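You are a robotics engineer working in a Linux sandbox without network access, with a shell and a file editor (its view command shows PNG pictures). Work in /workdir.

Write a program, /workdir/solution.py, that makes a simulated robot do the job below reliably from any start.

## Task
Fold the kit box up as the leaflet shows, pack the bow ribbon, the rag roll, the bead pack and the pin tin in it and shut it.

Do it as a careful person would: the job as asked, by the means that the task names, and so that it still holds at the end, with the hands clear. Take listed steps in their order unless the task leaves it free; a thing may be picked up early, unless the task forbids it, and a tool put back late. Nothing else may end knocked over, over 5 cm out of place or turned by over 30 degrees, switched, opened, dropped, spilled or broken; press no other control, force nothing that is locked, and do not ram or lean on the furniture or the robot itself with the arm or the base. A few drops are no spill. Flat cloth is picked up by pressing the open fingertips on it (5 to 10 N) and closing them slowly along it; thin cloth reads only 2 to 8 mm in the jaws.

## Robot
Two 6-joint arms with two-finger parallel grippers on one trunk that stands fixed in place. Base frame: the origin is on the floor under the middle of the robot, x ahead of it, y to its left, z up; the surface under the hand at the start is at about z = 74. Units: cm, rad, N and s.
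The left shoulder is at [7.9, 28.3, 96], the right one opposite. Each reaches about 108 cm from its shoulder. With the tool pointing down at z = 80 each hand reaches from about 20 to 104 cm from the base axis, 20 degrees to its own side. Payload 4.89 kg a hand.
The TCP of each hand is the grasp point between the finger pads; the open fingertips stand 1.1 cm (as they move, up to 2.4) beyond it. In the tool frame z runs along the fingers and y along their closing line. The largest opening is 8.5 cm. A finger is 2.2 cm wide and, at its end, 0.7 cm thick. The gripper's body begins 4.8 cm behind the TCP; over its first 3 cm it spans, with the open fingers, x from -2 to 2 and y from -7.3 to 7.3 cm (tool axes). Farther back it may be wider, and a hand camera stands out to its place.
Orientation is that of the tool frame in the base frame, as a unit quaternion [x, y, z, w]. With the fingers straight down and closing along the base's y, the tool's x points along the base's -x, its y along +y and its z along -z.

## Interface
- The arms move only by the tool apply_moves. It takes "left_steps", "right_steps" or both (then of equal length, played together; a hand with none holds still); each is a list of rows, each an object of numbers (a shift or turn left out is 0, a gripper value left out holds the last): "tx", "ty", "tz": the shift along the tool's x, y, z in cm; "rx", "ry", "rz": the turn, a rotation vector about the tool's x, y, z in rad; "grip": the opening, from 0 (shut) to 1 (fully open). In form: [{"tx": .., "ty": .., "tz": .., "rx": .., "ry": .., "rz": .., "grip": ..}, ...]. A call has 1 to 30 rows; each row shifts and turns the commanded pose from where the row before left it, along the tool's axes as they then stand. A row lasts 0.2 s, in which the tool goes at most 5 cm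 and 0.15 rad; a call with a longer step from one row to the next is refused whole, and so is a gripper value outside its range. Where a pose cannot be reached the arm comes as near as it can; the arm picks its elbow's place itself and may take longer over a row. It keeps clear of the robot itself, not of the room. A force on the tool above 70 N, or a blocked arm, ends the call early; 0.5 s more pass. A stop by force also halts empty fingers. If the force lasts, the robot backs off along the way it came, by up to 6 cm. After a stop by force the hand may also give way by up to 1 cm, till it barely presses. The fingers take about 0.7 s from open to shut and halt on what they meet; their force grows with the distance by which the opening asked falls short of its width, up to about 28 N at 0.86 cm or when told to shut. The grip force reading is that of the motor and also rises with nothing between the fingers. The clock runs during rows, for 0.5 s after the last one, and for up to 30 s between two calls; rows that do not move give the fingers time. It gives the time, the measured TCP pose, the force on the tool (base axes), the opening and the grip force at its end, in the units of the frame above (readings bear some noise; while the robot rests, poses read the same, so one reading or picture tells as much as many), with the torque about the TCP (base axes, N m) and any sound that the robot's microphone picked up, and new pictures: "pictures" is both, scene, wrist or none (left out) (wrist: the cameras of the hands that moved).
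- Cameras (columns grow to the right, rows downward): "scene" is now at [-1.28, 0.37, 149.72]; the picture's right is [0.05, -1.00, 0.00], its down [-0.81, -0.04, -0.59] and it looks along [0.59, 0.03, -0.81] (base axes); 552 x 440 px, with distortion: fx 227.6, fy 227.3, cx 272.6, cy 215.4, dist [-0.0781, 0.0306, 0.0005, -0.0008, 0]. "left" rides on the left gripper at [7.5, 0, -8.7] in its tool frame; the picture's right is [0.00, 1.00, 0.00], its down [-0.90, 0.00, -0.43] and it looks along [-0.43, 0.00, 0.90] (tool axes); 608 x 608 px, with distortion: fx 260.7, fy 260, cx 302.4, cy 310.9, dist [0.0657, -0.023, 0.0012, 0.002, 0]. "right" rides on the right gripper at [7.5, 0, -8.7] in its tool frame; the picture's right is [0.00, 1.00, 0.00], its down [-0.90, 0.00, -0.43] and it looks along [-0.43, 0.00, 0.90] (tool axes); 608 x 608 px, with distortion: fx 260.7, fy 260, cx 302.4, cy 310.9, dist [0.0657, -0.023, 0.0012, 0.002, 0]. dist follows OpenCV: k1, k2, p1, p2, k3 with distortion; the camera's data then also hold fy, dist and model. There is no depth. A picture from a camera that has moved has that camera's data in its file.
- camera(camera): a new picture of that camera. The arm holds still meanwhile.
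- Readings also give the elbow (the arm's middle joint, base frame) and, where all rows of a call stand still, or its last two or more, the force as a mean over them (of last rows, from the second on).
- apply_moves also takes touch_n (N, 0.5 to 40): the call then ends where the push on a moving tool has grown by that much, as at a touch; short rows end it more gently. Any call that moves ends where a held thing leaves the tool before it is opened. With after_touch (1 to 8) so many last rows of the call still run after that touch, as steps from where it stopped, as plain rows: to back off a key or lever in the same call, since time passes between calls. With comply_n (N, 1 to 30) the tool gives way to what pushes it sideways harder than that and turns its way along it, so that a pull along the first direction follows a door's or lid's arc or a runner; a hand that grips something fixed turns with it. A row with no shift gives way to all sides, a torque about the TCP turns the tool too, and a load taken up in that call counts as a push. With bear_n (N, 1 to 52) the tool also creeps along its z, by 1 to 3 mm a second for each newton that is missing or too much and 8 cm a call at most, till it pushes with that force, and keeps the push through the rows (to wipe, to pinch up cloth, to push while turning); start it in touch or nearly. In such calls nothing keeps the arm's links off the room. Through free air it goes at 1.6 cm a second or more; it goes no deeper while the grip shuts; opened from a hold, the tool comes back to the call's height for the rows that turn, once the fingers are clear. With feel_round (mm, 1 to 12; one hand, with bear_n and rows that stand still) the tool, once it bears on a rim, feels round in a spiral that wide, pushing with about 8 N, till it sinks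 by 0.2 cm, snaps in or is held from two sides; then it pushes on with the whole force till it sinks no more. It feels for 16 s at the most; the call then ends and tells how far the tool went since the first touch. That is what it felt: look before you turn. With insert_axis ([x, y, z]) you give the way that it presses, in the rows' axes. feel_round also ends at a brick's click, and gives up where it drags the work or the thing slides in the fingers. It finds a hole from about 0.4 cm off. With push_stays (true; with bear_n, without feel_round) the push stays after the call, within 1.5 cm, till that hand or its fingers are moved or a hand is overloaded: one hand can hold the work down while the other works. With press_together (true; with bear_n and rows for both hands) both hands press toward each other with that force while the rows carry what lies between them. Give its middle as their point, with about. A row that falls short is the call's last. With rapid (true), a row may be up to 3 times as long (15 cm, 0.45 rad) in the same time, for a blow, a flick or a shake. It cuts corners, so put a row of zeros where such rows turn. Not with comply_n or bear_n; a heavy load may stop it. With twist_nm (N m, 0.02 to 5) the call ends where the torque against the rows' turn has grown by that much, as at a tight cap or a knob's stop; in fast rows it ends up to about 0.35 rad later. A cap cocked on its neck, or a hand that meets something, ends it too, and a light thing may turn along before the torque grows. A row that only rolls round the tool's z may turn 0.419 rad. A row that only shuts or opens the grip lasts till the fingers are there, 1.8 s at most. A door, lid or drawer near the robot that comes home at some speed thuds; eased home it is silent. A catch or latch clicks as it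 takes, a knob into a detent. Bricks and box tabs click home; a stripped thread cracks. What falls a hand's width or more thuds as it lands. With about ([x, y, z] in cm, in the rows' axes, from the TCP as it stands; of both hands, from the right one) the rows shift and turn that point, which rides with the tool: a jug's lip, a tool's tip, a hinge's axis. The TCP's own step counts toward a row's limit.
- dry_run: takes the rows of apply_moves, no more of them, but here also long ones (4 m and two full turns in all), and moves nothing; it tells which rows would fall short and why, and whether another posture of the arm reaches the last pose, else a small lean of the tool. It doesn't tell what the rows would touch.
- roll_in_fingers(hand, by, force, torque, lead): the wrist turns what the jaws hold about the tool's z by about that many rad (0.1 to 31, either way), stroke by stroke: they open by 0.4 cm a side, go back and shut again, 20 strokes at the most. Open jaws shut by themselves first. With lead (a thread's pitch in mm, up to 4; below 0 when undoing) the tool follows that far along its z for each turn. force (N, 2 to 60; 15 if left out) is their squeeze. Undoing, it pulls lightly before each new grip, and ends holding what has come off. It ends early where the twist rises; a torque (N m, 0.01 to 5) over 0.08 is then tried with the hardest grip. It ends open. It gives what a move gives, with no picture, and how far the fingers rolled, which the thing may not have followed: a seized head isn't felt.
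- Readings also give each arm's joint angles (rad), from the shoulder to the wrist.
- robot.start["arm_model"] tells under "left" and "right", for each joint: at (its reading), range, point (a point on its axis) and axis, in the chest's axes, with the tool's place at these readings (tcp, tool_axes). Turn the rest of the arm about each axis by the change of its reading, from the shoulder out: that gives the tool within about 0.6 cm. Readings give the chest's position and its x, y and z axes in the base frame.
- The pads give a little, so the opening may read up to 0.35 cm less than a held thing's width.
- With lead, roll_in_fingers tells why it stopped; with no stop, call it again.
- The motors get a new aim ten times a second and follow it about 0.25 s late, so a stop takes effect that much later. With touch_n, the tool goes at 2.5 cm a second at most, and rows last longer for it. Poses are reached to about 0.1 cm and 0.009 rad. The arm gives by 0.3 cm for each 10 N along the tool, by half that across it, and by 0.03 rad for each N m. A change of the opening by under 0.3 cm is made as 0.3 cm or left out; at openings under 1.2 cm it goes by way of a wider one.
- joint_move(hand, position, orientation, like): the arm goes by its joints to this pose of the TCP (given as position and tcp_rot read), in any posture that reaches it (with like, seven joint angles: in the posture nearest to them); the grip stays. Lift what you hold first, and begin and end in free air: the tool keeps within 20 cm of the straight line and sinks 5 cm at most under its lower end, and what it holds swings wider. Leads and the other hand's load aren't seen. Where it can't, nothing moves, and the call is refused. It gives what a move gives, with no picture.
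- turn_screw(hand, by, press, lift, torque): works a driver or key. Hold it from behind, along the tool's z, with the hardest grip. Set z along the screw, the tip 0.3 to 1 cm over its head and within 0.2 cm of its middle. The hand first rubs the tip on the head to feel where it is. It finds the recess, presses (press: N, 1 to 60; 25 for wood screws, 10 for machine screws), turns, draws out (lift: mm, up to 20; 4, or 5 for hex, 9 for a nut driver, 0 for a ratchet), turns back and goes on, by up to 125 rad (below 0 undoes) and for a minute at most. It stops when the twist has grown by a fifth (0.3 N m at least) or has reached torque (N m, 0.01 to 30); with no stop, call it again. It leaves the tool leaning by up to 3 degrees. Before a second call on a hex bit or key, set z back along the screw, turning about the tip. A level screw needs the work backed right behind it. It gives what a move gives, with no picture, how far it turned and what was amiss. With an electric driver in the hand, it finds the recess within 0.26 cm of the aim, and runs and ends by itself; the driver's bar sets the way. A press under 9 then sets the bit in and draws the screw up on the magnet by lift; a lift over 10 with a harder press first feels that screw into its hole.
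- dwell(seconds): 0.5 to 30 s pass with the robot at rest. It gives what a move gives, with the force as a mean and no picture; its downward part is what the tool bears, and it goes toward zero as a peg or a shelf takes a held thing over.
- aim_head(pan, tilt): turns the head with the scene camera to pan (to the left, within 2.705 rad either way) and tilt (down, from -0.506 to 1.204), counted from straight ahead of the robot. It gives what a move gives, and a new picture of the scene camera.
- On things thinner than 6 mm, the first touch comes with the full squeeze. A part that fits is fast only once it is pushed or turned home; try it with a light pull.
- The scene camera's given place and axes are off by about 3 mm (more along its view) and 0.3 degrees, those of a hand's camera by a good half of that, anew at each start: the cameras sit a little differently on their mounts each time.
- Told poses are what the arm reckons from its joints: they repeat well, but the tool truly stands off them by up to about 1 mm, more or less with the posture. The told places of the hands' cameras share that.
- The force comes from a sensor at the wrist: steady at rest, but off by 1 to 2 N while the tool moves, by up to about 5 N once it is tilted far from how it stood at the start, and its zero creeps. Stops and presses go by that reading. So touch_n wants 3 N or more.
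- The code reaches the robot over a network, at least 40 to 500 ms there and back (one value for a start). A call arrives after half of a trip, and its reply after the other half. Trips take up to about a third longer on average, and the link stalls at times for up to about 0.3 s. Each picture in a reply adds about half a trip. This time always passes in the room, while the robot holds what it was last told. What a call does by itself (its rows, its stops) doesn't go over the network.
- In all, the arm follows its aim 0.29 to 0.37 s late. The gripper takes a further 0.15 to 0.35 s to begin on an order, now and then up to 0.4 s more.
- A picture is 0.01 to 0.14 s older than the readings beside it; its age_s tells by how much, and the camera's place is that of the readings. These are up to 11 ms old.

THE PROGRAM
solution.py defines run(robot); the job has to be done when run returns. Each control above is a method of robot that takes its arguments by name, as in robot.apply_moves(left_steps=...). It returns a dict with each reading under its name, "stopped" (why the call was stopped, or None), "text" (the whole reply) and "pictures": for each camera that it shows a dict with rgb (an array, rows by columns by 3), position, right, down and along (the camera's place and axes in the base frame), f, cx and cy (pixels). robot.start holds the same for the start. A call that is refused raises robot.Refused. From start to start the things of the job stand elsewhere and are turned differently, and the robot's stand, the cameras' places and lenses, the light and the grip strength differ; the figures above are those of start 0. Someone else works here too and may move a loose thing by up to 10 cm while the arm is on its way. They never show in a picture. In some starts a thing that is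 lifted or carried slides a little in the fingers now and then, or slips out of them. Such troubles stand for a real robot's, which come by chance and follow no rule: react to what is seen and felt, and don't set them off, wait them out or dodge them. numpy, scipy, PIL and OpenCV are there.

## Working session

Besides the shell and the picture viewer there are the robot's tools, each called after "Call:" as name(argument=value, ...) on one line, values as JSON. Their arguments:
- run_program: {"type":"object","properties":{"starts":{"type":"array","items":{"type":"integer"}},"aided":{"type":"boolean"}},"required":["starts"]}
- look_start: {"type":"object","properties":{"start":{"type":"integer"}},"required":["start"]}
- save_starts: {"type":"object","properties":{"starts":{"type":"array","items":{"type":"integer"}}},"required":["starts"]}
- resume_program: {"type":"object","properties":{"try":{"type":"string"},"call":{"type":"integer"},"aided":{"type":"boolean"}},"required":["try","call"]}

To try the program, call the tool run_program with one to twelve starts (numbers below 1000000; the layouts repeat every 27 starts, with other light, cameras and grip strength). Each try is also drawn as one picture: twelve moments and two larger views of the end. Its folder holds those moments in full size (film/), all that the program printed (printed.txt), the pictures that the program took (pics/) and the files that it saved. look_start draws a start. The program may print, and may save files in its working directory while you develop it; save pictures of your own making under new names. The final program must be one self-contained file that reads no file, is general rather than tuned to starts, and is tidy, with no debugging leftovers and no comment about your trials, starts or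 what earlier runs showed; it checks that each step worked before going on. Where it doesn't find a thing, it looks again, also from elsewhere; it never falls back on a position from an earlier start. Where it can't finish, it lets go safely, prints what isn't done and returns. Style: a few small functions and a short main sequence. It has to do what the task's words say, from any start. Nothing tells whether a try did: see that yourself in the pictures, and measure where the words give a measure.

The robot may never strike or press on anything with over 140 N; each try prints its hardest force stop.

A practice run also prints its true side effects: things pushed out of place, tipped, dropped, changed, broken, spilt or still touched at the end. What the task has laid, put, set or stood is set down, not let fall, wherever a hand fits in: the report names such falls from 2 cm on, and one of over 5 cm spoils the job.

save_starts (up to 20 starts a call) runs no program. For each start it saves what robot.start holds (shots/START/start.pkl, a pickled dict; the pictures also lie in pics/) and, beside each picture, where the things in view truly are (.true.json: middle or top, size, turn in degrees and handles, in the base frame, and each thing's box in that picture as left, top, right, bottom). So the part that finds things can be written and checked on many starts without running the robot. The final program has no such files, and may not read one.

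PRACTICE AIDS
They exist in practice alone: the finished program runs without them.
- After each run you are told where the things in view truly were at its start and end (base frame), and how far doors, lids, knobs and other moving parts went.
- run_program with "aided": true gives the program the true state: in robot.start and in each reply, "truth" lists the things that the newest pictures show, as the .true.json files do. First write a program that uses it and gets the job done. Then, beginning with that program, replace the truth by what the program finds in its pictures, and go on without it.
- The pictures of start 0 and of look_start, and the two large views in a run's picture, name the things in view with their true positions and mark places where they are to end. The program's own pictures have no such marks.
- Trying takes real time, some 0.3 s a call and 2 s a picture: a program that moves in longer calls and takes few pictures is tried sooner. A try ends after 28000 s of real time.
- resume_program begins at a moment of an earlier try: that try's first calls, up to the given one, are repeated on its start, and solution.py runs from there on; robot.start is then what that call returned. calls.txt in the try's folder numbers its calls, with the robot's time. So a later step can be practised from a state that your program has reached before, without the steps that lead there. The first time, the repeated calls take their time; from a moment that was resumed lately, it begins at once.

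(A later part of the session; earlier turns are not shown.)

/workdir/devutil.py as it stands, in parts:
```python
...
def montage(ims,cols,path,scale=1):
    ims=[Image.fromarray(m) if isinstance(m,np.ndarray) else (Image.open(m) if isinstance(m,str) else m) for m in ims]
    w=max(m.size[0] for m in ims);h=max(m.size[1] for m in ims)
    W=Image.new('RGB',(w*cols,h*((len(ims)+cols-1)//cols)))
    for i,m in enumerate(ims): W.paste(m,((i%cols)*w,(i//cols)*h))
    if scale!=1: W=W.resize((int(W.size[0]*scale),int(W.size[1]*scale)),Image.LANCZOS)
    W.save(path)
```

View /workdir/m1.png

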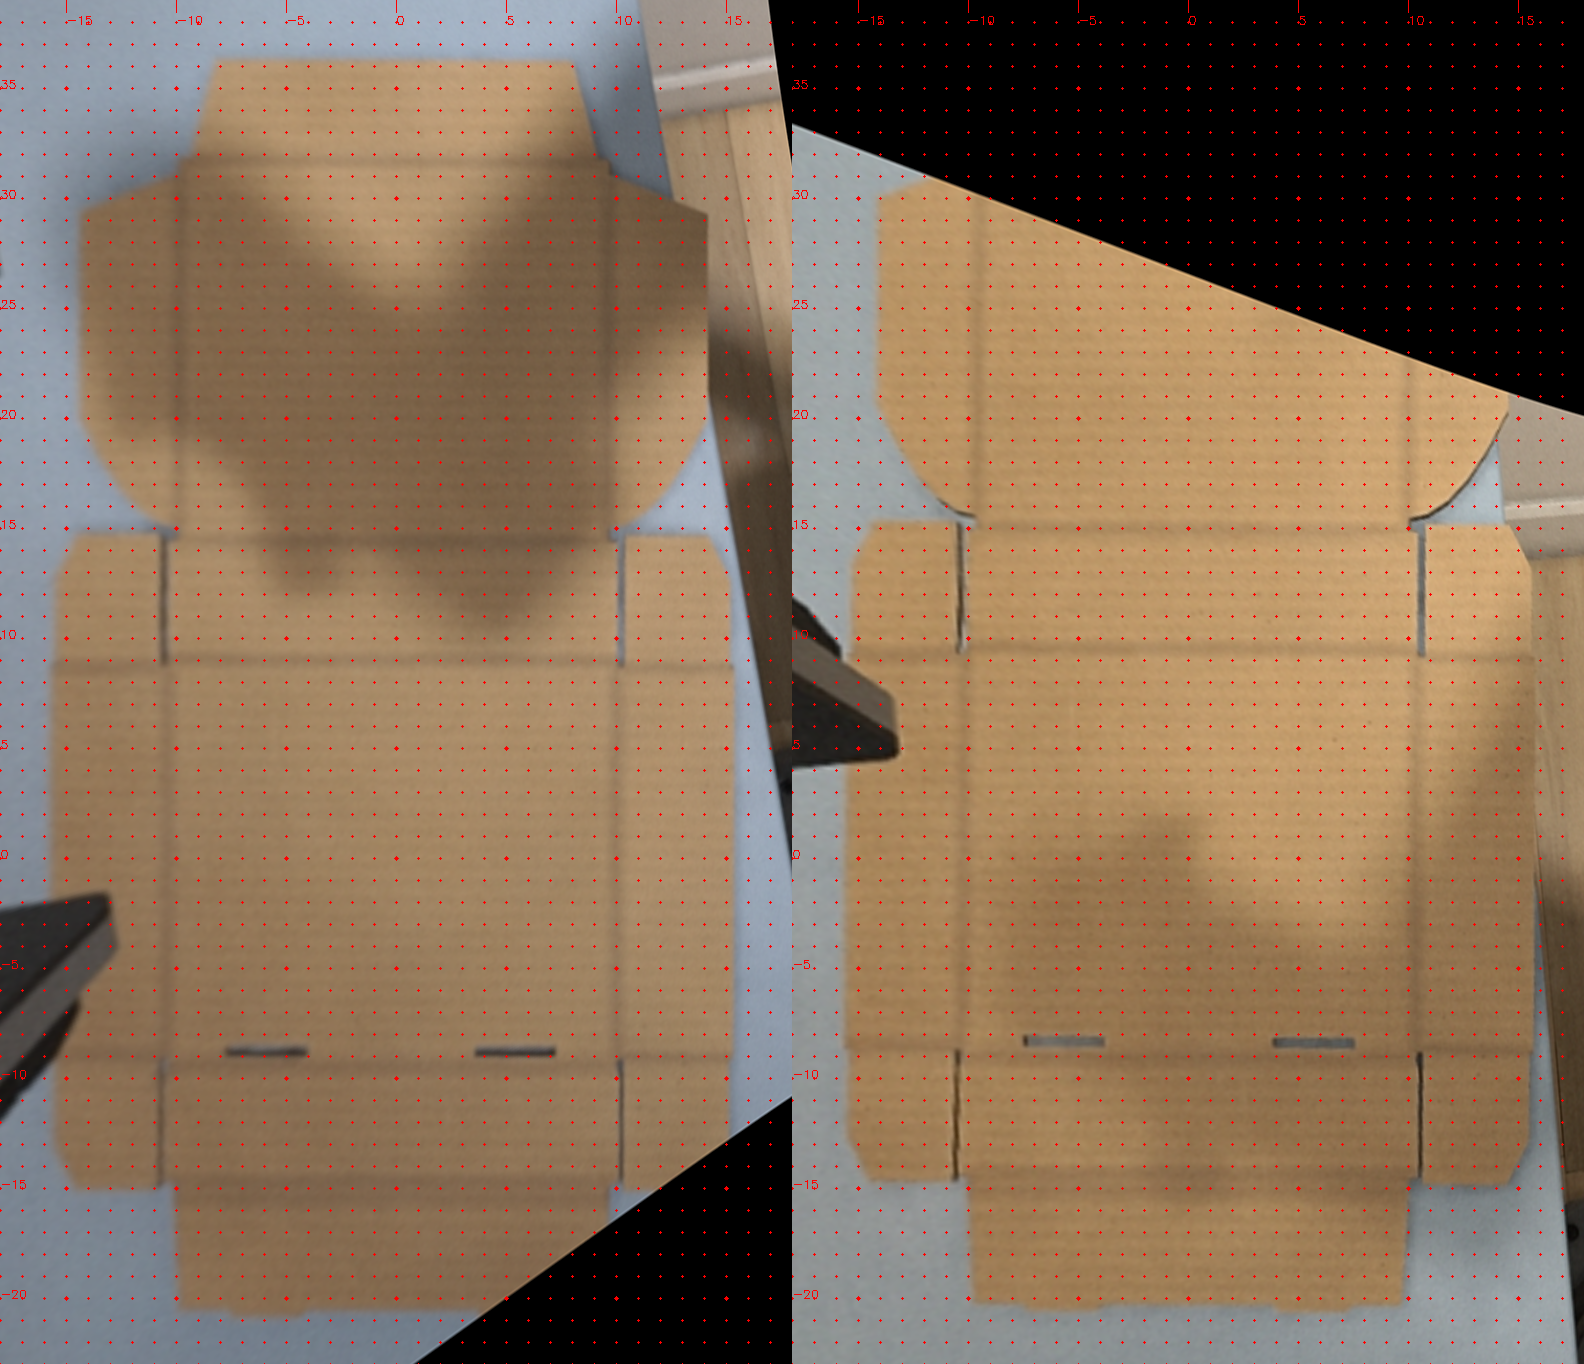

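View /workdir/m2.png

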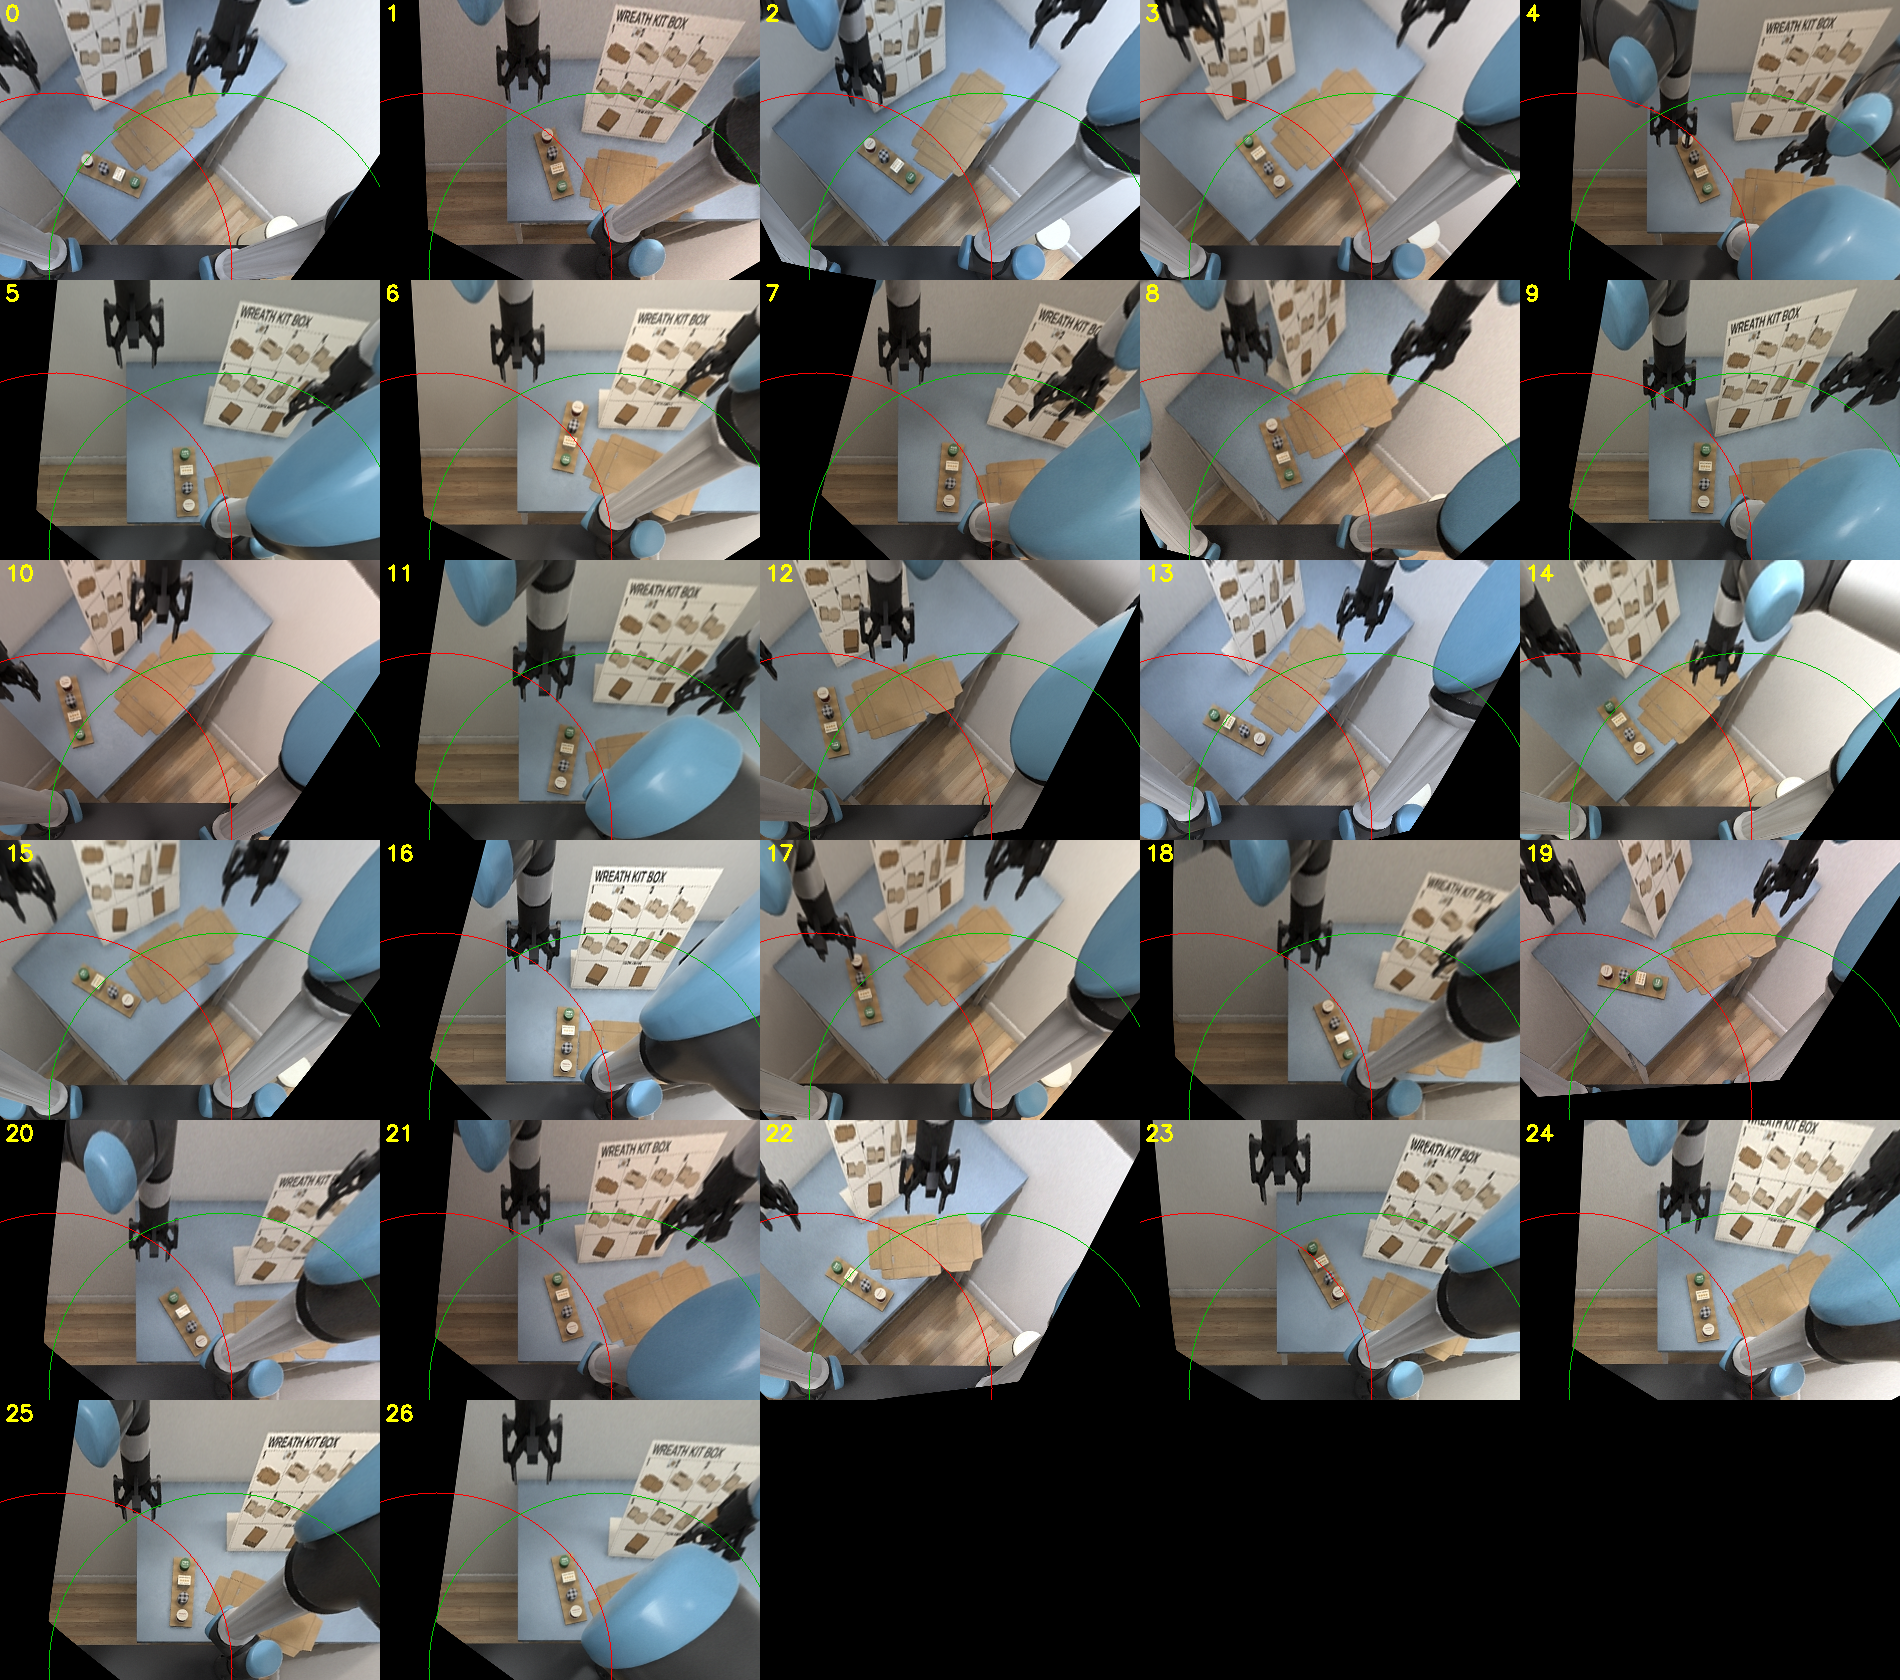

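```bash
cd /workdir; cat > lib.py <<'E'
import numpy as np, cv2
from scipy.spatial.transform import Rotation as Rot
np.set_printoptions(precision=2, suppress=True, linewidth=200)
def rot(axis, a): return Rot.from_rotvec(np.asarray(axis, float)/np.linalg.norm(axis)*a).as_matrix()
X, Y, Z = np.eye(3)
rad = np.radians
def tip_len(gap): return 1.1 + np.sqrt(5.715**2 - (gap/2 - 0.49)**2) - 4.3045
def tool(y, z=(0, 0, -1)):
    z = np.asarray(z, float); z = z/np.linalg.norm(z)
    y = np.asarray(y, float); y = y - z*(y@z); y /= np.linalg.norm(y)
    return np.column_stack([np.cross(y, z), y, z])
class Rig:
    def __init__(s, robot):
        s.robot = robot; s.r = robot.start; s.cmd = {}; s.gap = {}
        for h in ('left', 'right'):
            s.cmd[h] = s.pose(h); s.gap[h] = s.r[h+'_finger_gap']
        s.T = {}
        s.note()
    def note(s):
        tr = s.r.get('truth') or []
        if isinstance(tr, dict): tr = tr.get('things', [])
        s.new = {t['name']: t for t in tr}
        s.T.update(s.new)
    def pose(s, h): return np.array(s.r[h+'_position'], float), Rot.from_quat(s.r[h+'_tcp_rot']).as_matrix()
    def force(s, h): return np.array(s.r[h+'_wrist_force'], float)
    def rows(s, h, way, step, turn):
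        p0, R0 = s.cmd[h]; g0 = s.gap[h]; out = []
        for w in way:
            p1, R1 = np.asarray(w[0], float), (R0 if w[1] is None else w[1])
            g1 = w[2] if len(w) > 2 and w[2] is not None else None
            rv = Rot.from_matrix(R0.T @ R1).as_rotvec()
            n = int(max(1, np.ceil(np.linalg.norm(p1-p0)/step), np.ceil(np.linalg.norm(rv)/turn)))
            for i in range(n):
                t = (R0 @ Rot.from_rotvec(rv*i/n).as_matrix()).T @ (p1-p0)/n
                row = dict(zip(('tx','ty','tz','rx','ry','rz'), map(float, np.r_[t, rv/n])))
                if g1 is not None: row['grip'] = float(np.clip(g1/8.5, 0, 1))
                out.append(row)
            p0, R0 = p1, R1
            if g1 is not None: g0 = g1
        return out, (p0, R0), g0
    def go(s, h, way, step=3.5, turn=0.13, pictures='none', **kw):
        rows, end, g = s.rows(h, way, step, turn)
        for i in range(0, len(rows), 30):
            last = i+30 >= len(rows)
            s.r = s.robot.apply_moves(**{h+'_steps': rows[i:i+30]}, pictures=pictures if last else 'none', **kw)
            if s.r['stopped']: break
        s.note()
        s.gap[h] = g
        s.cmd[h] = s.pose(h) if s.r['stopped'] or 'bear_n' in kw or 'comply_n' in kw else end
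        extra = [l for l in s.r['text'].split('\n') if not l.startswith(('time','left_','right_','chest','head','left joints','right joints'))]
        if extra and (len(extra) > 1 or not s.r['stopped'] or 'touch' not in str(extra)): print('   !', ' | '.join(extra)[:400])
        if 'out of reach' in s.r['text']: s.cmd[h] = s.pose(h)
        return s.r
    def still(s, h, n=4, **kw): return s.go(h, [(s.cmd[h][0], None)]*n, **kw)
    def grip(s, h, gap, **kw): return s.go(h, [(s.cmd[h][0], None, gap)], **kw)
    def cam(s, c):
        r = s.robot.camera(camera=c); keep = s.r; s.r = r; s.note(); s.r = keep; return r['pictures'][c]
    def angles(s): return ' '.join(f"{n[8:]}={t['now']:.0f}" for n, t in s.new.items() if 'now' in t) + (f" box={s.new['kit box']['centre']},{s.new['kit box']['yaw']},tilt {s.new['kit box']['tilt']}" if 'kit box' in s.new else '')
    def frame(s):
        b = s.T['kit box']; s.c = np.array(b['centre'][:2] + [74.0]); s.B = rot(Z, rad(b['yaw']))
    def W(s, p): return s.c + s.B @ np.asarray(p, float)
    def bgo(s, h, way, **kw): return s.go(h, [(s.W(w[0]), None if w[1] is None else s.B @ w[1], *w[2:]) for w in way], **kw)
    def say(s, h, tag=''):
        p, R = s.pose(h)
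        print(f"[{s.r['time']:.1f}] {tag} p", s.B.T@(p-s.c), 'err', s.B.T@(p-s.cmd[h][0]), 'F', s.B.T@s.force(h), 'T', s.B.T@np.array(s.r[h+'_wrist_torque']), 'gap', s.r[h+'_finger_gap'], s.r[h+'_finger_force'], s.r['stopped'] or '')
E
cat > exp.py <<'E'
def run(robot):
    g = Rig(robot); g.frame(); h = 'right'
    R = tool(X) if (g.B@X)[1] > 0 else tool(-X)
    for gap in (8.5, 6.5, 4.0, 2.0, 0.0):
        g.bgo(h, [((0, 0, 5), R, gap)]); g.still(h); g.say(h, f'gap {gap}')
        g.bgo(h, [((0, 0, tip_len(gap)+0.9), R)]); g.say(h)
        g.bgo(h, [((0, 0, tip_len(gap)-0.5), R)], step=0.1, touch_n=4); g.say(h, 'touch')
        g.still(h); g.say(h, f'still; model {tip_len(gap):.2f}')
    print(g.r['text'])
    for dz in (0.6, 0.4, 0.3, 0.2, 0.1, 0, -0.1, -0.2):
        g.bgo(h, [((0, 0, tip_len(0)+dz), R)]); g.still(h); g.say(h, f'card dz {dz}')
    g.still(h, 10); g.say(h)
    g.bgo(h, [((0, 0, 5), R), ((-17, 0, 5), R)])
    for dz in (0.6, 0.4, 0.3, 0.2, 0.1, 0, -0.1, -0.2, -0.3):
        g.bgo(h, [((-17, 0, tip_len(0)+dz), R)]); g.still(h); g.say(h, f'table dz {dz}')
    g.bgo(h, [((-17, 0, 5), R)], pictures='both')
    print(g.angles())
E
cat lib.py exp.py > solution.py
```

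```text
(no output)
```

Call:
run_program(starts=[14], aided=true)

```text
start 14: the program ran to its end; ended at 112 s after 62 calls; force stops 0; side effects: none; picture: runs/004_start14/film.png
truly, at the start (base frame, cm): kit box middle [69.3, -9.6, 74.1], turned -134.0 degrees; bow ribbon middle [44.9, 9.8, 76.1], turned -54.0 degrees; kit box inside top [69.4, -9.7, 74.3], turned -134.0 degrees; rag roll middle [51.8, 14.8, 76.2], turned -54.0 degrees; bead pack middle [58.5, 19.6, 76.1], turned -54.0 degrees; pin tin middle [65.2, 24.4, 76.0], turned -54.0 degrees; kit box right front ear middle [52.0, -10.7, 74.1], turned to -0.0 degrees (shut 90.0, open 0.0); kit box right side middle [60.4, -18.8, 74.1], turned to -0.0 degrees (shut 90.0, open 0.0); kit box front wall middle [60.8, -1.4, 74.1], turned to -0.0 degrees (shut 90.0, open 0.0); kit box wall top middle [58.6, 0.7, 74.1], turned to -0.0 degrees (shut 90.0, open 0.0); kit box right back ear middle [68.9, -26.9, 74.1], turned to 0.0 degrees (shut 90.0, open 0.0); goods board middle [55.1, 17.1, 74.4], turned -54.0 degrees; kit box inner wall middle [56.5, 2.7, 74.1], turned to -0.0 degrees (shut 90.0, open 0.0); kit box back wall middle [77.8, -17.8, 74.1], turned to -0.0 degrees (shut 90.0, open 0.0); kit box left front ear middle [69.7, 7.8, 74.1], turned to -0.0 degrees (shut 90.0, open 0.0); kit box left side middle [78.2, -0.3, 74.1], turned to 0.0 degrees (shut 90.0, open 0.0)
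truly, at the end (base frame, cm): kit box middle [69.3, -9.6, 74.1], turned -134.0 degrees; bow ribbon middle [44.9, 9.8, 76.1], turned -54.0 degrees; kit box inside top [69.4, -9.7, 74.3], turned -134.0 degrees; rag roll middle [51.8, 14.8, 76.2], turned -54.0 degrees; bead pack middle [58.5, 19.6, 76.1], turned -54.0 degrees; pin tin middle [65.2, 24.4, 76.0], turned -54.0 degrees; kit box left side middle [78.2, -0.3, 74.2], turned to 0.0 degrees (shut 90.0, open 0.0); kit box left back ear middle [86.6, -8.5, 74.2], turned to 0.0 degrees (shut 90.0, open 0.0); kit box left front ear middle [69.7, 7.8, 74.2], turned to 0.0 degrees (shut 90.0, open 0.0); kit box back wall middle [77.8, -17.8, 74.2], turned to 0.0 degrees (shut 90.0, open 0.0); kit box front wall middle [60.8, -1.4, 74.2], turned to 0.0 degrees (shut 90.0, open 0.0); kit box wall top middle [58.6, 0.7, 74.2], turned to -0.0 degrees (shut 90.0, open 0.0); box leaflet middle [103.5, 10.9, 87.3], turned -40.0 degrees; kit box left lid wing middle [94.4, -17.3, 74.2], turned to 0.0 degrees (shut 90.0, open 0.0); kit box inner wall middle [56.5, 2.7, 74.2], turned to -0.0 degrees (shut 90.0, open 0.0); kit box lid middle [86.0, -25.6, 74.2], turned to -0.0 degrees (shut 90.0, open 0.0)
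truly, parts that move: kit box right front ear turns from 90 (shut) to 0 (open) degrees: -0 at the start, -0 to -0 on the way, 0 at the end; kit box right side turns from 90 (shut) to 0 (open) degrees: -0 at the start, -0 to -0 on the way, 0 at the end; kit box front wall turns from 90 (shut) to 0 (open) degrees: -0 at the start, -0 to -0 on the way, 0 at the end; kit box wall top turns from 90 (shut) to 0 (open) degrees: -0 at the start, -0 to -0 on the way, -0 at the end; kit box right back ear turns from 90 (shut) to 0 (open) degrees: 0 at the start, 0 to 0 on the way, 0 at the end; kit box inner wall turns from 90 (shut) to 0 (open) degrees: -0 at the start, -0 to -0 on the way, -0 at the end; kit box back wall turns from 90 (shut) to 0 (open) degrees: -0 at the start, -0 to -0 on the way, 0 at the end; kit box left front ear turns from 90 (shut) to 0 (open) degrees: -0 at the start, -0 to -0 on the way, 0 at the end
.48, -33.0, 126.2]
right joints allow a turn about the tool's z of: [1.92, -4.014]
chest position: [-0.0, 0.01, 95.99]
chest axes: [[1.0, 0.0, 0.0], [0.0, 1.0, 0.0], [0.0, 0.0, 1.0]]
head pan, tilt: [0.019, 0.901]
[54.7] card dz 0.6 p [0.03 0.01 3.1 ] err [0.03 0.01 0.01] F [0.21 0.07 0.1 ] T [-0.01  0.05 -0.02] gap 0.0 18.4 
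[57.8] card dz 0.4 p [0.04 0.01 2.91] err [0.04 0.01 0.02] F [0.   0.28 0.3 ] T [-0.05  0.04 -0.01] gap 0.0 18.5 
[61.0] card dz 0.3 p [0.02 0.03 2.82] err [0.02 0.03 0.03] F [-0.14  0.14  0.3 ] T [-0.04  0.    0.  ] gap 0.0 18.7 
[64.1] card dz 0.2 p [0.04 0.02 2.73] err [0.04 0.02 0.04] F [0.08 0.35 0.4 ] T [-0.08  0.02  0.  ] gap 0.0 15.3 
[67.2] card dz 0.1 p [0.04 0.02 2.72] err [0.04 0.02 0.13] F [ 0.28 -0.15  2.7 ] T [-0.01 -0.01  0.  ] gap 0.0 15.2 
[70.4] card dz 0 p [0.04 0.02 2.72] err [0.04 0.02 0.23] F [ 0.77 -0.37  5.1 ] T [-0.04 -0.03  0.  ] gap 0.0 15.2 
[73.5] card dz -0.1 p [0.04 0.02 2.71] err [0.04 0.02 0.32] F [ 1.47 -0.66  7.2 ] T [-0.03 -0.03  0.  ] gap 0.0 15.2 
[76.7] card dz -0.2 p [0.04 0.02 2.71] err [0.04 0.02 0.42] F [ 2.18 -0.67  9.3 ] T [-0.08 -0.05  0.  ] gap 0.0 15.1 
[79.8]  p [0.04 0.02 2.71] err [0.04 0.02 0.42] F [ 2.32 -0.54  9.2 ] T [-0.09 -0.01  0.01] gap 0.0 15.0 
[85.3] table dz 0.6 p [-16.98   0.01   3.13] err [0.02 0.01 0.04] F [0.15 0.42 0.6 ] T [-0.07  0.03  0.01] gap 0.0 18.7 
[88.5] table dz 0.4 p [-16.98   0.01   2.95] err [0.02 0.01 0.06] F [0.15 0.28 0.6 ] T [-0.06  0.03 -0.01] gap 0.0 18.5 
[91.7] table dz 0.3 p [-16.99  -0.     2.82] err [ 0.01 -0.    0.03] F [0.15 0.42 0.3 ] T [-0.05  0.02  0.01] gap 0.0 19.1 
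[94.8] table dz 0.2 p [-16.93   0.08   2.75] err [0.07 0.08 0.06] F [0.22 0.21 0.1 ] T [-0.04  0.03  0.  ] gap 0.0 18.7 
[98.0] table dz 0.1 p [-16.92   0.06   2.63] err [0.08 0.06 0.04] F [0.07 0.21 0.3 ] T [-0.03  0.03  0.  ] gap 0.0 18.6 
[101.2] table dz 0 p [-16.92   0.08   2.53] err [0.08 0.08 0.04] F [0.43 0.28 0.3 ] T [-0.04  0.07  0.02] gap 0.0 18.5 
[104.3] table dz -0.1 p [-16.92   0.05   2.42] err [0.08 0.05 0.03] F [0.29 0.56 0.3 ] T [-0.1   0.07  0.  ] gap 0.0 18.8 
[107.5] table dz -0.2 p [-16.94   0.05   2.42] err [0.06 0.05 0.13] F [0.08 0.64 2.9 ] T [-0.06  0.07  0.01] gap 0.0 18.2 
[110.6] table dz -0.3 p [-16.94   0.05   2.41] err [0.06 0.05 0.22] F [0.93 0.34 5.  ] T [-0.07  0.06  0.  ] gap 0.0 19.3 
left side=0 left back ear=0 left front ear=0 back wall=0 front wall=0 wall top=-0 left lid wing=0 inner wall=-0 lid=-0 box=[69.3, -9.6, 74.1],-134.0,tilt 0
```

```bash
cd /workdir; head -32 runs/004_start14/printed.txt | cut -c1-260; head -30 runs/004_start14/calls.txt | tr '\n' ';'
```

```text
[4.6] gap 8.5 p [-0.04 -0.01  5.01] err [-0.04 -0.01  0.01] F [0.07 0.21 0.1 ] T [-0.05  0.04  0.02] gap 8.51 0.0 
[6.0]  p [-0.01 -0.01  2.03] err [-0.01 -0.01  0.03] F [-0.07  0.07  0.3 ] T [-0.04  0.01  0.  ] gap 8.51 0.0 
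   ! stopped in row 10 (right hand): the force on the tool changed by as much as was asked; the commanded pose now lies on the row's line, as far along as the tool got
[9.1] touch p [-0.06  0.    1.39] err [0. 0. 0.] F [ 0.07 -0.21  1.  ] T [ 0.02  0.03 -0.01] gap 8.51 0.4 stopped in row 10 (right hand): the force on the tool changed by as much as was asked; the commanded pose now lies on the row's line, as far along as the 
[10.9] still; model 1.10 p [-0.06  0.    1.39] err [0. 0. 0.] F [ 0.21 -0.07  0.7 ] T [0.01 0.04 0.01] gap 8.51 0.2 
[15.0] gap 6.5 p [ 0.01 -0.05  4.97] err [ 0.01 -0.05 -0.03] F [-0.14  0.14 -0.1 ] T [-0.03 -0.03  0.01] gap 6.51 0.0 
[16.4]  p [-0.   -0.06  2.67] err [-0.   -0.06 -0.03] F [0.  0.  0.2] T [-0.03  0.03  0.01] gap 6.51 0.0 
   ! stopped in row 11 (right hand): the force on the tool changed by as much as was asked; the commanded pose now lies on the row's line, as far along as the tool got
[19.5] touch p [0.02 0.01 2.06] err [0. 0. 0.] F [ 0.14 -0.    1.4 ] T [-0.01  0.05  0.01] gap 6.51 0.6 stopped in row 11 (right hand): the force on the tool changed by as much as was asked; the commanded pose now lies on the row's line, as far along as the to
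[21.4] still; model 1.80 p [0.02 0.01 2.07] err [0.   0.   0.01] F [0.43 0.13 0.9 ] T [-0.01  0.07  0.01] gap 6.51 0.2 
[25.2] gap 4.0 p [-0.01 -0.01  4.96] err [-0.01 -0.01 -0.04] F [ 0.14 -0.   -0.4 ] T [-0.01  0.06 -0.03] gap 4.05 0.1 
[26.5]  p [-0.01  0.    3.22] err [-0.01  0.    0.01] F [0.15 0.28 0.3 ] T [-0.03  0.06  0.02] gap 4.05 0.0 
   ! stopped in row 10 (right hand): the force on the tool changed by as much as was asked; the commanded pose now lies on the row's line, as far along as the tool got
[29.5] touch p [-0.04  0.01  2.57] err [0. 0. 0.] F [0.43 0.28 1.1 ] T [-0.02  0.08  0.  ] gap 4.05 0.0 stopped in row 10 (right hand): the force on the tool changed by as much as was asked; the commanded pose now lies on the row's line, as far along as the to
[31.4] still; model 2.31 p [-0.04  0.01  2.57] err [0. 0. 0.] F [0.43 0.13 0.8 ] T [-0.03  0.06  0.  ] gap 4.05 0.0 
[35.2] gap 2.0 p [ 0.01 -0.06  5.  ] err [ 0.01 -0.06  0.  ] F [ 0.07  0.21 -0.4 ] T [-0.04  0.04 -0.01] gap 2.05 0.0 
[36.5]  p [-0.01 -0.06  3.42] err [-0.01 -0.06  0.03] F [0.36 0.35 0.5 ] T [-0.07  0.06  0.02] gap 2.05 0.1 
   ! stopped in row 11 (right hand): the force on the tool changed by as much as was asked; the commanded pose now lies on the row's line, as far along as the tool got
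[39.6] touch p [-0.02 -0.02  2.73] err [0. 0. 0.] F [0.21 0.07 1.3 ] T [-0.01  0.06  0.01] gap 2.05 0.1 stopped in row 11 (right hand): the force on the tool changed by as much as was asked; the commanded pose now lies on the row's line, as far along as the to
[41.5] still; model 2.49 p [-0.02 -0.02  2.73] err [0. 0. 0.] F [0.15 0.42 0.9 ] T [-0.05  0.06  0.01] gap 2.05 0.1 
[45.4] gap 0.0 p [0.04 0.04 5.  ] err [0.04 0.04 0.  ] F [ 0.29  0.28 -0.5 ] T [-0.05  0.06  0.  ] gap 0.0 18.2 
[46.6]  p [0.02 0.02 3.33] err [ 0.02  0.02 -0.06] F [0.29 0.14 0.5 ] T [-0.04  0.09 -0.02] gap 0.0 18.5 
   ! stopped in row 10 (right hand): the force on the tool changed by as much as was asked; the commanded pose now lies on the row's line, as far along as the tool got
[49.6] touch p [0.01 0.01 2.71] err [0. 0. 0.] F [0.29 0.56 1.4 ] T [-0.06  0.06  0.01] gap 0.0 15.0 stopped in row 10 (right hand): the force on the tool changed by as much as was asked; the commanded pose now lies on the row's line, as far along as the tool 
[51.5] still; model 2.49 p [0.01 0.01 2.71] err [0. 0. 0.] F [0.22 0.35 0.9 ] T [-0.03  0.06  0.01] gap 0.0 15.1 
time: 51.5
left_position: [52.1, 29.81, 103.21]
left_tcp_rot: [0.0, 1.0, 0.0, 0.0]
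left_wrist_force: [0.1, 0.1, -0.4]
left_mean force: [0.16, -0.14, -0.43]
left_wrist_torque: [-0.03, 0.02, 0.01]
left_finger_gap: 8.51
1 2.7 s apply_moves;2 4.6 s apply_moves;3 6.0 s apply_moves;4 9.1 s apply_moves;5 10.9 s apply_moves;6 13.1 s apply_moves;7 15.0 s apply_moves;8 16.4 s apply_moves;9 19.5 s apply_moves;10 21.4 s apply_moves;11 23.3 s apply_moves;12 25.2 s apply_moves;13 26.5 s apply_moves;14 29.5 s apply_moves;15 31.4 s apply_moves;16 33.3 s apply_moves;17 35.2 s apply_moves;18 36.5 s apply_moves;19 39.6 s apply_moves;20 41.5 s apply_moves;21 43.4 s apply_moves;22 45.4 s apply_moves;23 46.6 s apply_moves;24 49.6 s apply_moves;25 51.5 s apply_moves;26 52.8 s apply_moves;27 54.7 s apply_moves;28 55.9 s apply_moves;29 57.8 s apply_moves;30 59.1 s apply_moves;
```

```bash
cd /workdir; python3 - <<'E'
s=open('lib.py').read()
s=s.replace("def tip_len(gap): return 1.1 + np.sqrt(5.715**2 - (gap/2 - 0.49)**2) - 4.3045","def tip_len(gap): return 1.09 + 0.96*(np.sqrt(5.715**2 - (gap/2 - 0.49)**2) - 4.3045)")
s=s.replace("""        if extra and (len(extra) > 1 or not s.r['stopped'] or 'touch' not in str(extra)): print('   !', ' | '.join(extra)[:400])""","""        extra = [l for l in extra if 'changed by as much' not in l]
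        if extra: print('   !', ' | '.join(extra)[:400])""")
s=s.replace("s.r['stopped'] or '')","'STOP' if s.r['stopped'] else '')")
open('lib.py','w').write(s)
E
cat > exp.py <<'E'
def lever(A, u, phi, gap, sgn=1):
    e = np.cos(phi)*u + np.sin(phi)*Z; z = np.sin(phi)*u - np.cos(phi)*Z
    A = np.asarray(A, float) + max(0, np.sin(phi))*0.7*Z
    return A + e*gap/2 - z*tip_len(gap), tool(sgn*e, z), gap
def run(robot):
    g = Rig(robot); g.frame(); h = 'right'
    u = -X; H = 10.15*u; L = 5.35
    d = 1.8; gap = 8.0
    g.bgo(h, [lever(H - d*u + 5*Z, u, -0.035, gap)], pictures='wrist'); g.still(h); g.say(h, 'above')
    g.bgo(h, [lever(H - d*u + 0.5*Z, u, -0.035, gap)]); g.still(h); g.say(h, 'above')
    g.bgo(h, [lever(H - d*u + 0.05*Z, u, -0.02, gap)]); g.still(h); g.say(h, 'press')
    for gap in (7.6, 7.3, 7.0):
        g.bgo(h, [lever(H - d*u + 0.05*Z, u, -0.02, gap)]*3); g.still(h, pictures='wrist'); g.say(h, 'close'); print(g.angles())
    for ph, gap in ((5, 7.0), (10, 6.7), (20, 6.7), (30, 6.4), (40, 6.1), (50, 5.8)):
        g.bgo(h, [lever(H - d*u + 0.05*Z, u, rad(ph), gap)]*2, turn=0.04); g.still(h, pictures='wrist'); g.say(h, f'phi {ph}'); print(g.angles())
    g.bgo(h, [lever(H - d*u + 0.05*Z, u, rad(50), 8.5)]*2); g.still(h, pictures='wrist'); g.say(h, 'open'); print(g.angles())
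    g.bgo(h, [lever(H - 5*u + 10*Z, u, rad(50), 8.5), lever(H - 5*u + 15*Z, u, 0, 8.5)], pictures='wrist'); print(g.angles())
    robot.dwell(seconds=20); g.cam('right'); print(g.angles())
E
cat lib.py exp.py > solution.py
```

```text
(no output)
```

Call:
run_program(starts=[1], aided=true)

```text
start 1: the program ran to its end; ended at 72 s after 29 calls; force stops 0; side effects: none; picture: runs/005_start1/film.png
truly, at the start (base frame, cm): kit box middle [47.4, -51.3, 74.1], turned 170.0 degrees; bow ribbon middle [69.0, -13.4, 76.1], turned 106.0 degrees; kit box inside top [47.4, -51.5, 74.3], turned 170.0 degrees; rag roll middle [60.8, -15.8, 76.2], turned 106.0 degrees; bead pack middle [53.0, -18.0, 76.1], turned 106.0 degrees; pin tin middle [45.0, -20.3, 76.0], turned 106.0 degrees; kit box back wall middle [45.3, -63.0, 74.1], turned to -0.0 degrees (shut 90.0, open 0.0); kit box lid middle [43.4, -74.1, 74.1], turned to 0.0 degrees (shut 90.0, open 0.0); kit box left back ear middle [58.0, -65.1, 74.1], turned to 0.0 degrees (shut 90.0, open 0.0); kit box left lid wing middle [54.9, -76.5, 74.1], turned to 0.0 degrees (shut 90.0, open 0.0); kit box right back ear middle [32.8, -60.6, 74.1], turned to 0.0 degrees (shut 90.0, open 0.0); kit box right lid wing middle [31.7, -72.4, 74.1], turned to 0.0 degrees (shut 90.0, open 0.0); kit box lid flap middle [41.4, -84.8, 74.1], turned to 0.0 degrees (shut 90.0, open 0.0); kit box left side middle [60.0, -53.6, 74.1], turned to 0.0 degrees (shut 90.0, open 0.0); kit box right side middle [34.8, -49.1, 74.1], turned to 0.0 degrees (shut 90.0, open 0.0); goods board middle [57.0, -16.9, 74.4], turned 106.0 degrees
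truly, at the end (base frame, cm): kit box middle [47.8, -51.4, 74.1], turned 169.0 degrees; bow ribbon middle [69.0, -13.4, 76.1], turned 106.0 degrees; kit box inside top [47.8, -51.6, 74.3], turned 169.0 degrees; rag roll middle [60.8, -15.8, 76.2], turned 106.0 degrees; bead pack middle [53.0, -18.0, 76.1], turned 106.0 degrees; pin tin middle [45.0, -20.3, 76.0], turned 106.0 degrees; kit box left side middle [60.4, -53.7, 74.2], turned to 1.2 degrees (shut 90.0, open 0.0); kit box left front ear middle [62.5, -42.2, 74.2], turned to -0.0 degrees (shut 90.0, open 0.0); kit box left back ear middle [58.2, -65.3, 74.2], turned to 0.0 degrees (shut 90.0, open 0.0); kit box front wall middle [49.9, -39.8, 74.2], turned to 0.0 degrees (shut 90.0, open 0.0); kit box back wall middle [45.6, -63.0, 74.1], turned to 0.0 degrees (shut 90.0, open 0.0); box leaflet middle [79.3, -52.6, 87.3], turned -98.0 degrees; kit box wall top middle [50.5, -36.8, 74.2], turned to 0.0 degrees (shut 90.0, open 0.0); kit box inner wall middle [51.0, -33.9, 74.2], turned to -0.0 degrees (shut 90.0, open 0.0); kit box right side middle [35.2, -49.1, 74.2], turned to 0.0 degrees (shut 90.0, open 0.0); kit box left lid wing middle [55.1, -76.6, 74.2], turned to 0.0 degrees (shut 90.0, open 0.0)
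truly, parts that move: kit box back wall turns from 90 (shut) to 0 (open) degrees: -0 at the start, -0 to -0 on the way, 0 at the end; kit box lid turns from 90 (shut) to 0 (open) degrees: 0 at the start, 0 to 0 on the way, 0 at the end; kit box left back ear turns from 90 (shut) to 0 (open) degrees: 0 at the start, 0 to 0 on the way, 0 at the end; kit box left lid wing turns from 90 (shut) to 0 (open) degrees: 0 at the start, 0 to 0 on the way, 0 at the end; kit box right back ear turns from 90 (shut) to 0 (open) degrees: 0 at the start, 0 to 0 on the way, 0 at the end; kit box right lid wing turns from 90 (shut) to 0 (open) degrees: 0 at the start, 0 to 0 on the way, 0 at the end; kit box lid flap turns from 90 (shut) to 0 (open) degrees: 0 at the start, 0 to 0 on the way, 0 at the end; kit box left side turns from 90 (shut) to 0 (open) degrees: 0 at the start, 0 to 1.3 on the way, 1.2 at the end
back wall=0 wall top=-0 inner wall=-0 left lid wing=0 right side=0 box=[47.4, -51.3, 74.1],170.0,tilt 0
   ! stopped in row 4 (right hand): the held thing left the tool; the commanded pose is now the measured one
[24.9] phi 5 p [-11.79  -0.02   2.23] err [0.01 0.01 0.  ] F [-0.85  0.76  2.2 ] T [-0.16 -0.07  0.  ] gap 7.04 0.0 
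left side=1 left front ear=0 left back ear=0 front wall=0 back wall=0 wall top=-0 inner wall=-0 left lid wing=0 right side=0 box=[47.4, -51.3, 74.1],170.0,tilt 0
[28.4] phi 10 p [-11.3    0.04   2.53] err [0.05 0.04 0.1 ] F [-0.32  0.65  3.8 ] T [-0.04 -0.23  0.01] gap 6.8 0.8 
left side=1 left front ear=-0 left back ear=0 front wall=0 back wall=0 wall top=-0 inner wall=-0 left lid wing=0 right side=0 box=[47.4, -51.3, 74.1],170.0,tilt 0
[32.4] phi 20 p [-10.87   0.     3.12] err [0.05 0.   0.08] F [-0.25 -1.47  3.7 ] T [ 0.07 -0.27 -0.04] gap 6.75 0.9 
left side=1 left front ear=-0 left back ear=0 front wall=0 back wall=0 wall top=-0 inner wall=-0 left lid wing=0 right side=0 box=[47.4, -51.3, 74.1],170.0,tilt 0
[36.3] phi 30 p [-10.15  -0.01   3.58] err [ 0.08 -0.01  0.03] F [-1.9  -0.74  1.5 ] T [ 0.01 -0.24 -0.05] gap 6.4 0.1 
left side=1 left front ear=-0 left back ear=0 front wall=0 back wall=0 wall top=-0 inner wall=-0 right side=0 left lid wing=0 box=[47.5, -51.3, 74.1],170.0,tilt 0
[40.2] phi 40 p [-9.45  0.03  3.89] err [0.04 0.03 0.  ] F [-0.98 -0.78  2.6 ] T [ 0.07 -0.21 -0.11] gap 6.11 0.0 
left side=1 left front ear=-0 left back ear=0 front wall=0 back wall=0 wall top=-0 inner wall=-0 right side=0 left lid wing=0 box=[47.6, -51.4, 74.1],170.0,tilt 0
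[44.2] phi 50 p [-8.64 -0.02  4.08] err [ 0.1  -0.02  0.03] F [-0.24 -0.35  3.2 ] T [ 0.1  -0.21 -0.15] gap 5.84 0.0 
left side=1 left front ear=-0 left back ear=0 front wall=0 back wall=0 wall top=-0 inner wall=-0 right side=0 left lid wing=0 box=[47.6, -51.3, 74.1],170.0,tilt 0
[47.3] open p [-10.24   0.02   4.51] err [ 0.01  0.02 -0.03] F [-1.09 -1.31  2.4 ] T [ 0.01 -0.15 -0.11] gap 8.56 0.0 
left side=1 left front ear=-0 left back ear=0 front wall=0 back wall=0 wall top=0 inner wall=-0 right side=0 left lid wing=0 box=[47.8, -51.4, 74.1],169.0,tilt 0
left side=1 left front ear=-0 left back ear=0 front wall=0 back wall=0 wall top=0 inner wall=-0 right side=0 left lid wing=0 box=[47.8, -51.4, 74.1],169.0,tilt 0
left side=1 left front ear=-0 left back ear=0 front wall=0 back wall=0 wall top=0 inner wall=-0 right side=0 left lid wing=0 box=[47.8, -51.4, 74.1],169.0,tilt 0
```

```bash
cd /workdir; head -12 runs/005_start1/printed.txt | cut -c1-200; ls runs/005_start1/pics/*.png; python3 -c "
from devutil import *
import glob
f=sorted(glob.glob('runs/005_start1/pics/*right.png'))[1:7]
montage([Image.open(x).crop((104,200,504,500)).resize((600,450)) for x in f],3,'m1.png')"
```

```text
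[5.5] above p [-12.43  -0.03   6.1 ] err [-0.04 -0.03 -0.05] F [0.17 0.74 0.6 ] T [-0.09  0.05  0.  ] gap 8.03 0.1 
[8.7] above p [-12.34  -0.03   1.64] err [ 0.05 -0.03 -0.01] F [-0.36 -0.27  0.3 ] T [ 0.01 -0.07  0.  ] gap 8.03 0.1 
[11.6] press p [-12.44  -0.01   1.45] err [-0.06 -0.01  0.19] F [ 0.6 -0.5  5.5] T [-0.02 -0.15  0.  ] gap 8.08 1.5 
[14.7] close p [-12.27   0.02   1.6 ] err [-0.09  0.02  0.2 ] F [ 0.55 -0.82  6.9 ] T [-0.03 -0.32 -0.01] gap 7.68 2.0 
left side=0 left front ear=0 left back ear=0 front wall=0 back wall=0 wall top=-0 inner wall=-0 left lid wing=0 right side=0 box=[47.4, -51.3, 74.1],170.0,tilt 0
[18.1] close p [-12.09   0.01   1.7 ] err [-0.06  0.01  0.19] F [ 0.11 -1.2   5.1 ] T [-0.02 -0.23 -0.03] gap 7.33 1.9 
left side=0 left front ear=0 left back ear=0 front wall=0 back wall=0 wall top=-0 inner wall=-0 left lid wing=0 right side=0 box=[47.4, -51.3, 74.1],170.0,tilt 0
[21.3] close p [-11.99   0.03   1.81] err [-0.11  0.03  0.21] F [-1.37  0.27  4.3 ] T [-0.   -0.22  0.  ] gap 7.12 2.5 
left side=0 left front ear=0 left back ear=0 front wall=0 back wall=0 wall top=-0 inner wall=-0 left lid wing=0 right side=0 box=[47.4, -51.3, 74.1],170.0,tilt 0
   ! stopped in row 4 (right hand): the held thing left the tool; the commanded pose is now the measured one
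[24.9] phi 5 p [-11.79  -0.02   2.23] err [0.01 0.01 0.  ] F [-0.85  0.76  2.2 ] T [-0.16 -0.07  0.  ] gap 7.04 0.0 
left side=1 left front ear=0 left back ear=0 front wall=0 back wall=0 wall top=-0 inner wall=-0 left lid wing=0 right side=0 box=[47.4, -51.3, 74.1],170.0,tilt 0
runs/005_start1/pics/000_left.png
runs/005_start1/pics/000_right.png
runs/005_start1/pics/000_scene.png
runs/005_start1/pics/001_right.png
runs/005_start1/pics/010_right.png
runs/005_start1/pics/012_right.png
runs/005_start1/pics/015_right.png
runs/005_start1/pics/018_right.png
runs/005_start1/pics/020_right.png
runs/005_start1/pics/023_right.png
runs/005_start1/pics/026_right.png
runs/005_start1/pics/028_right.png
runs/005_start1/pics/031_right.png
runs/005_start1/pics/034_right.png
runs/005_start1/pics/035_right.png
runs/005_start1/pics/038_right.png
```

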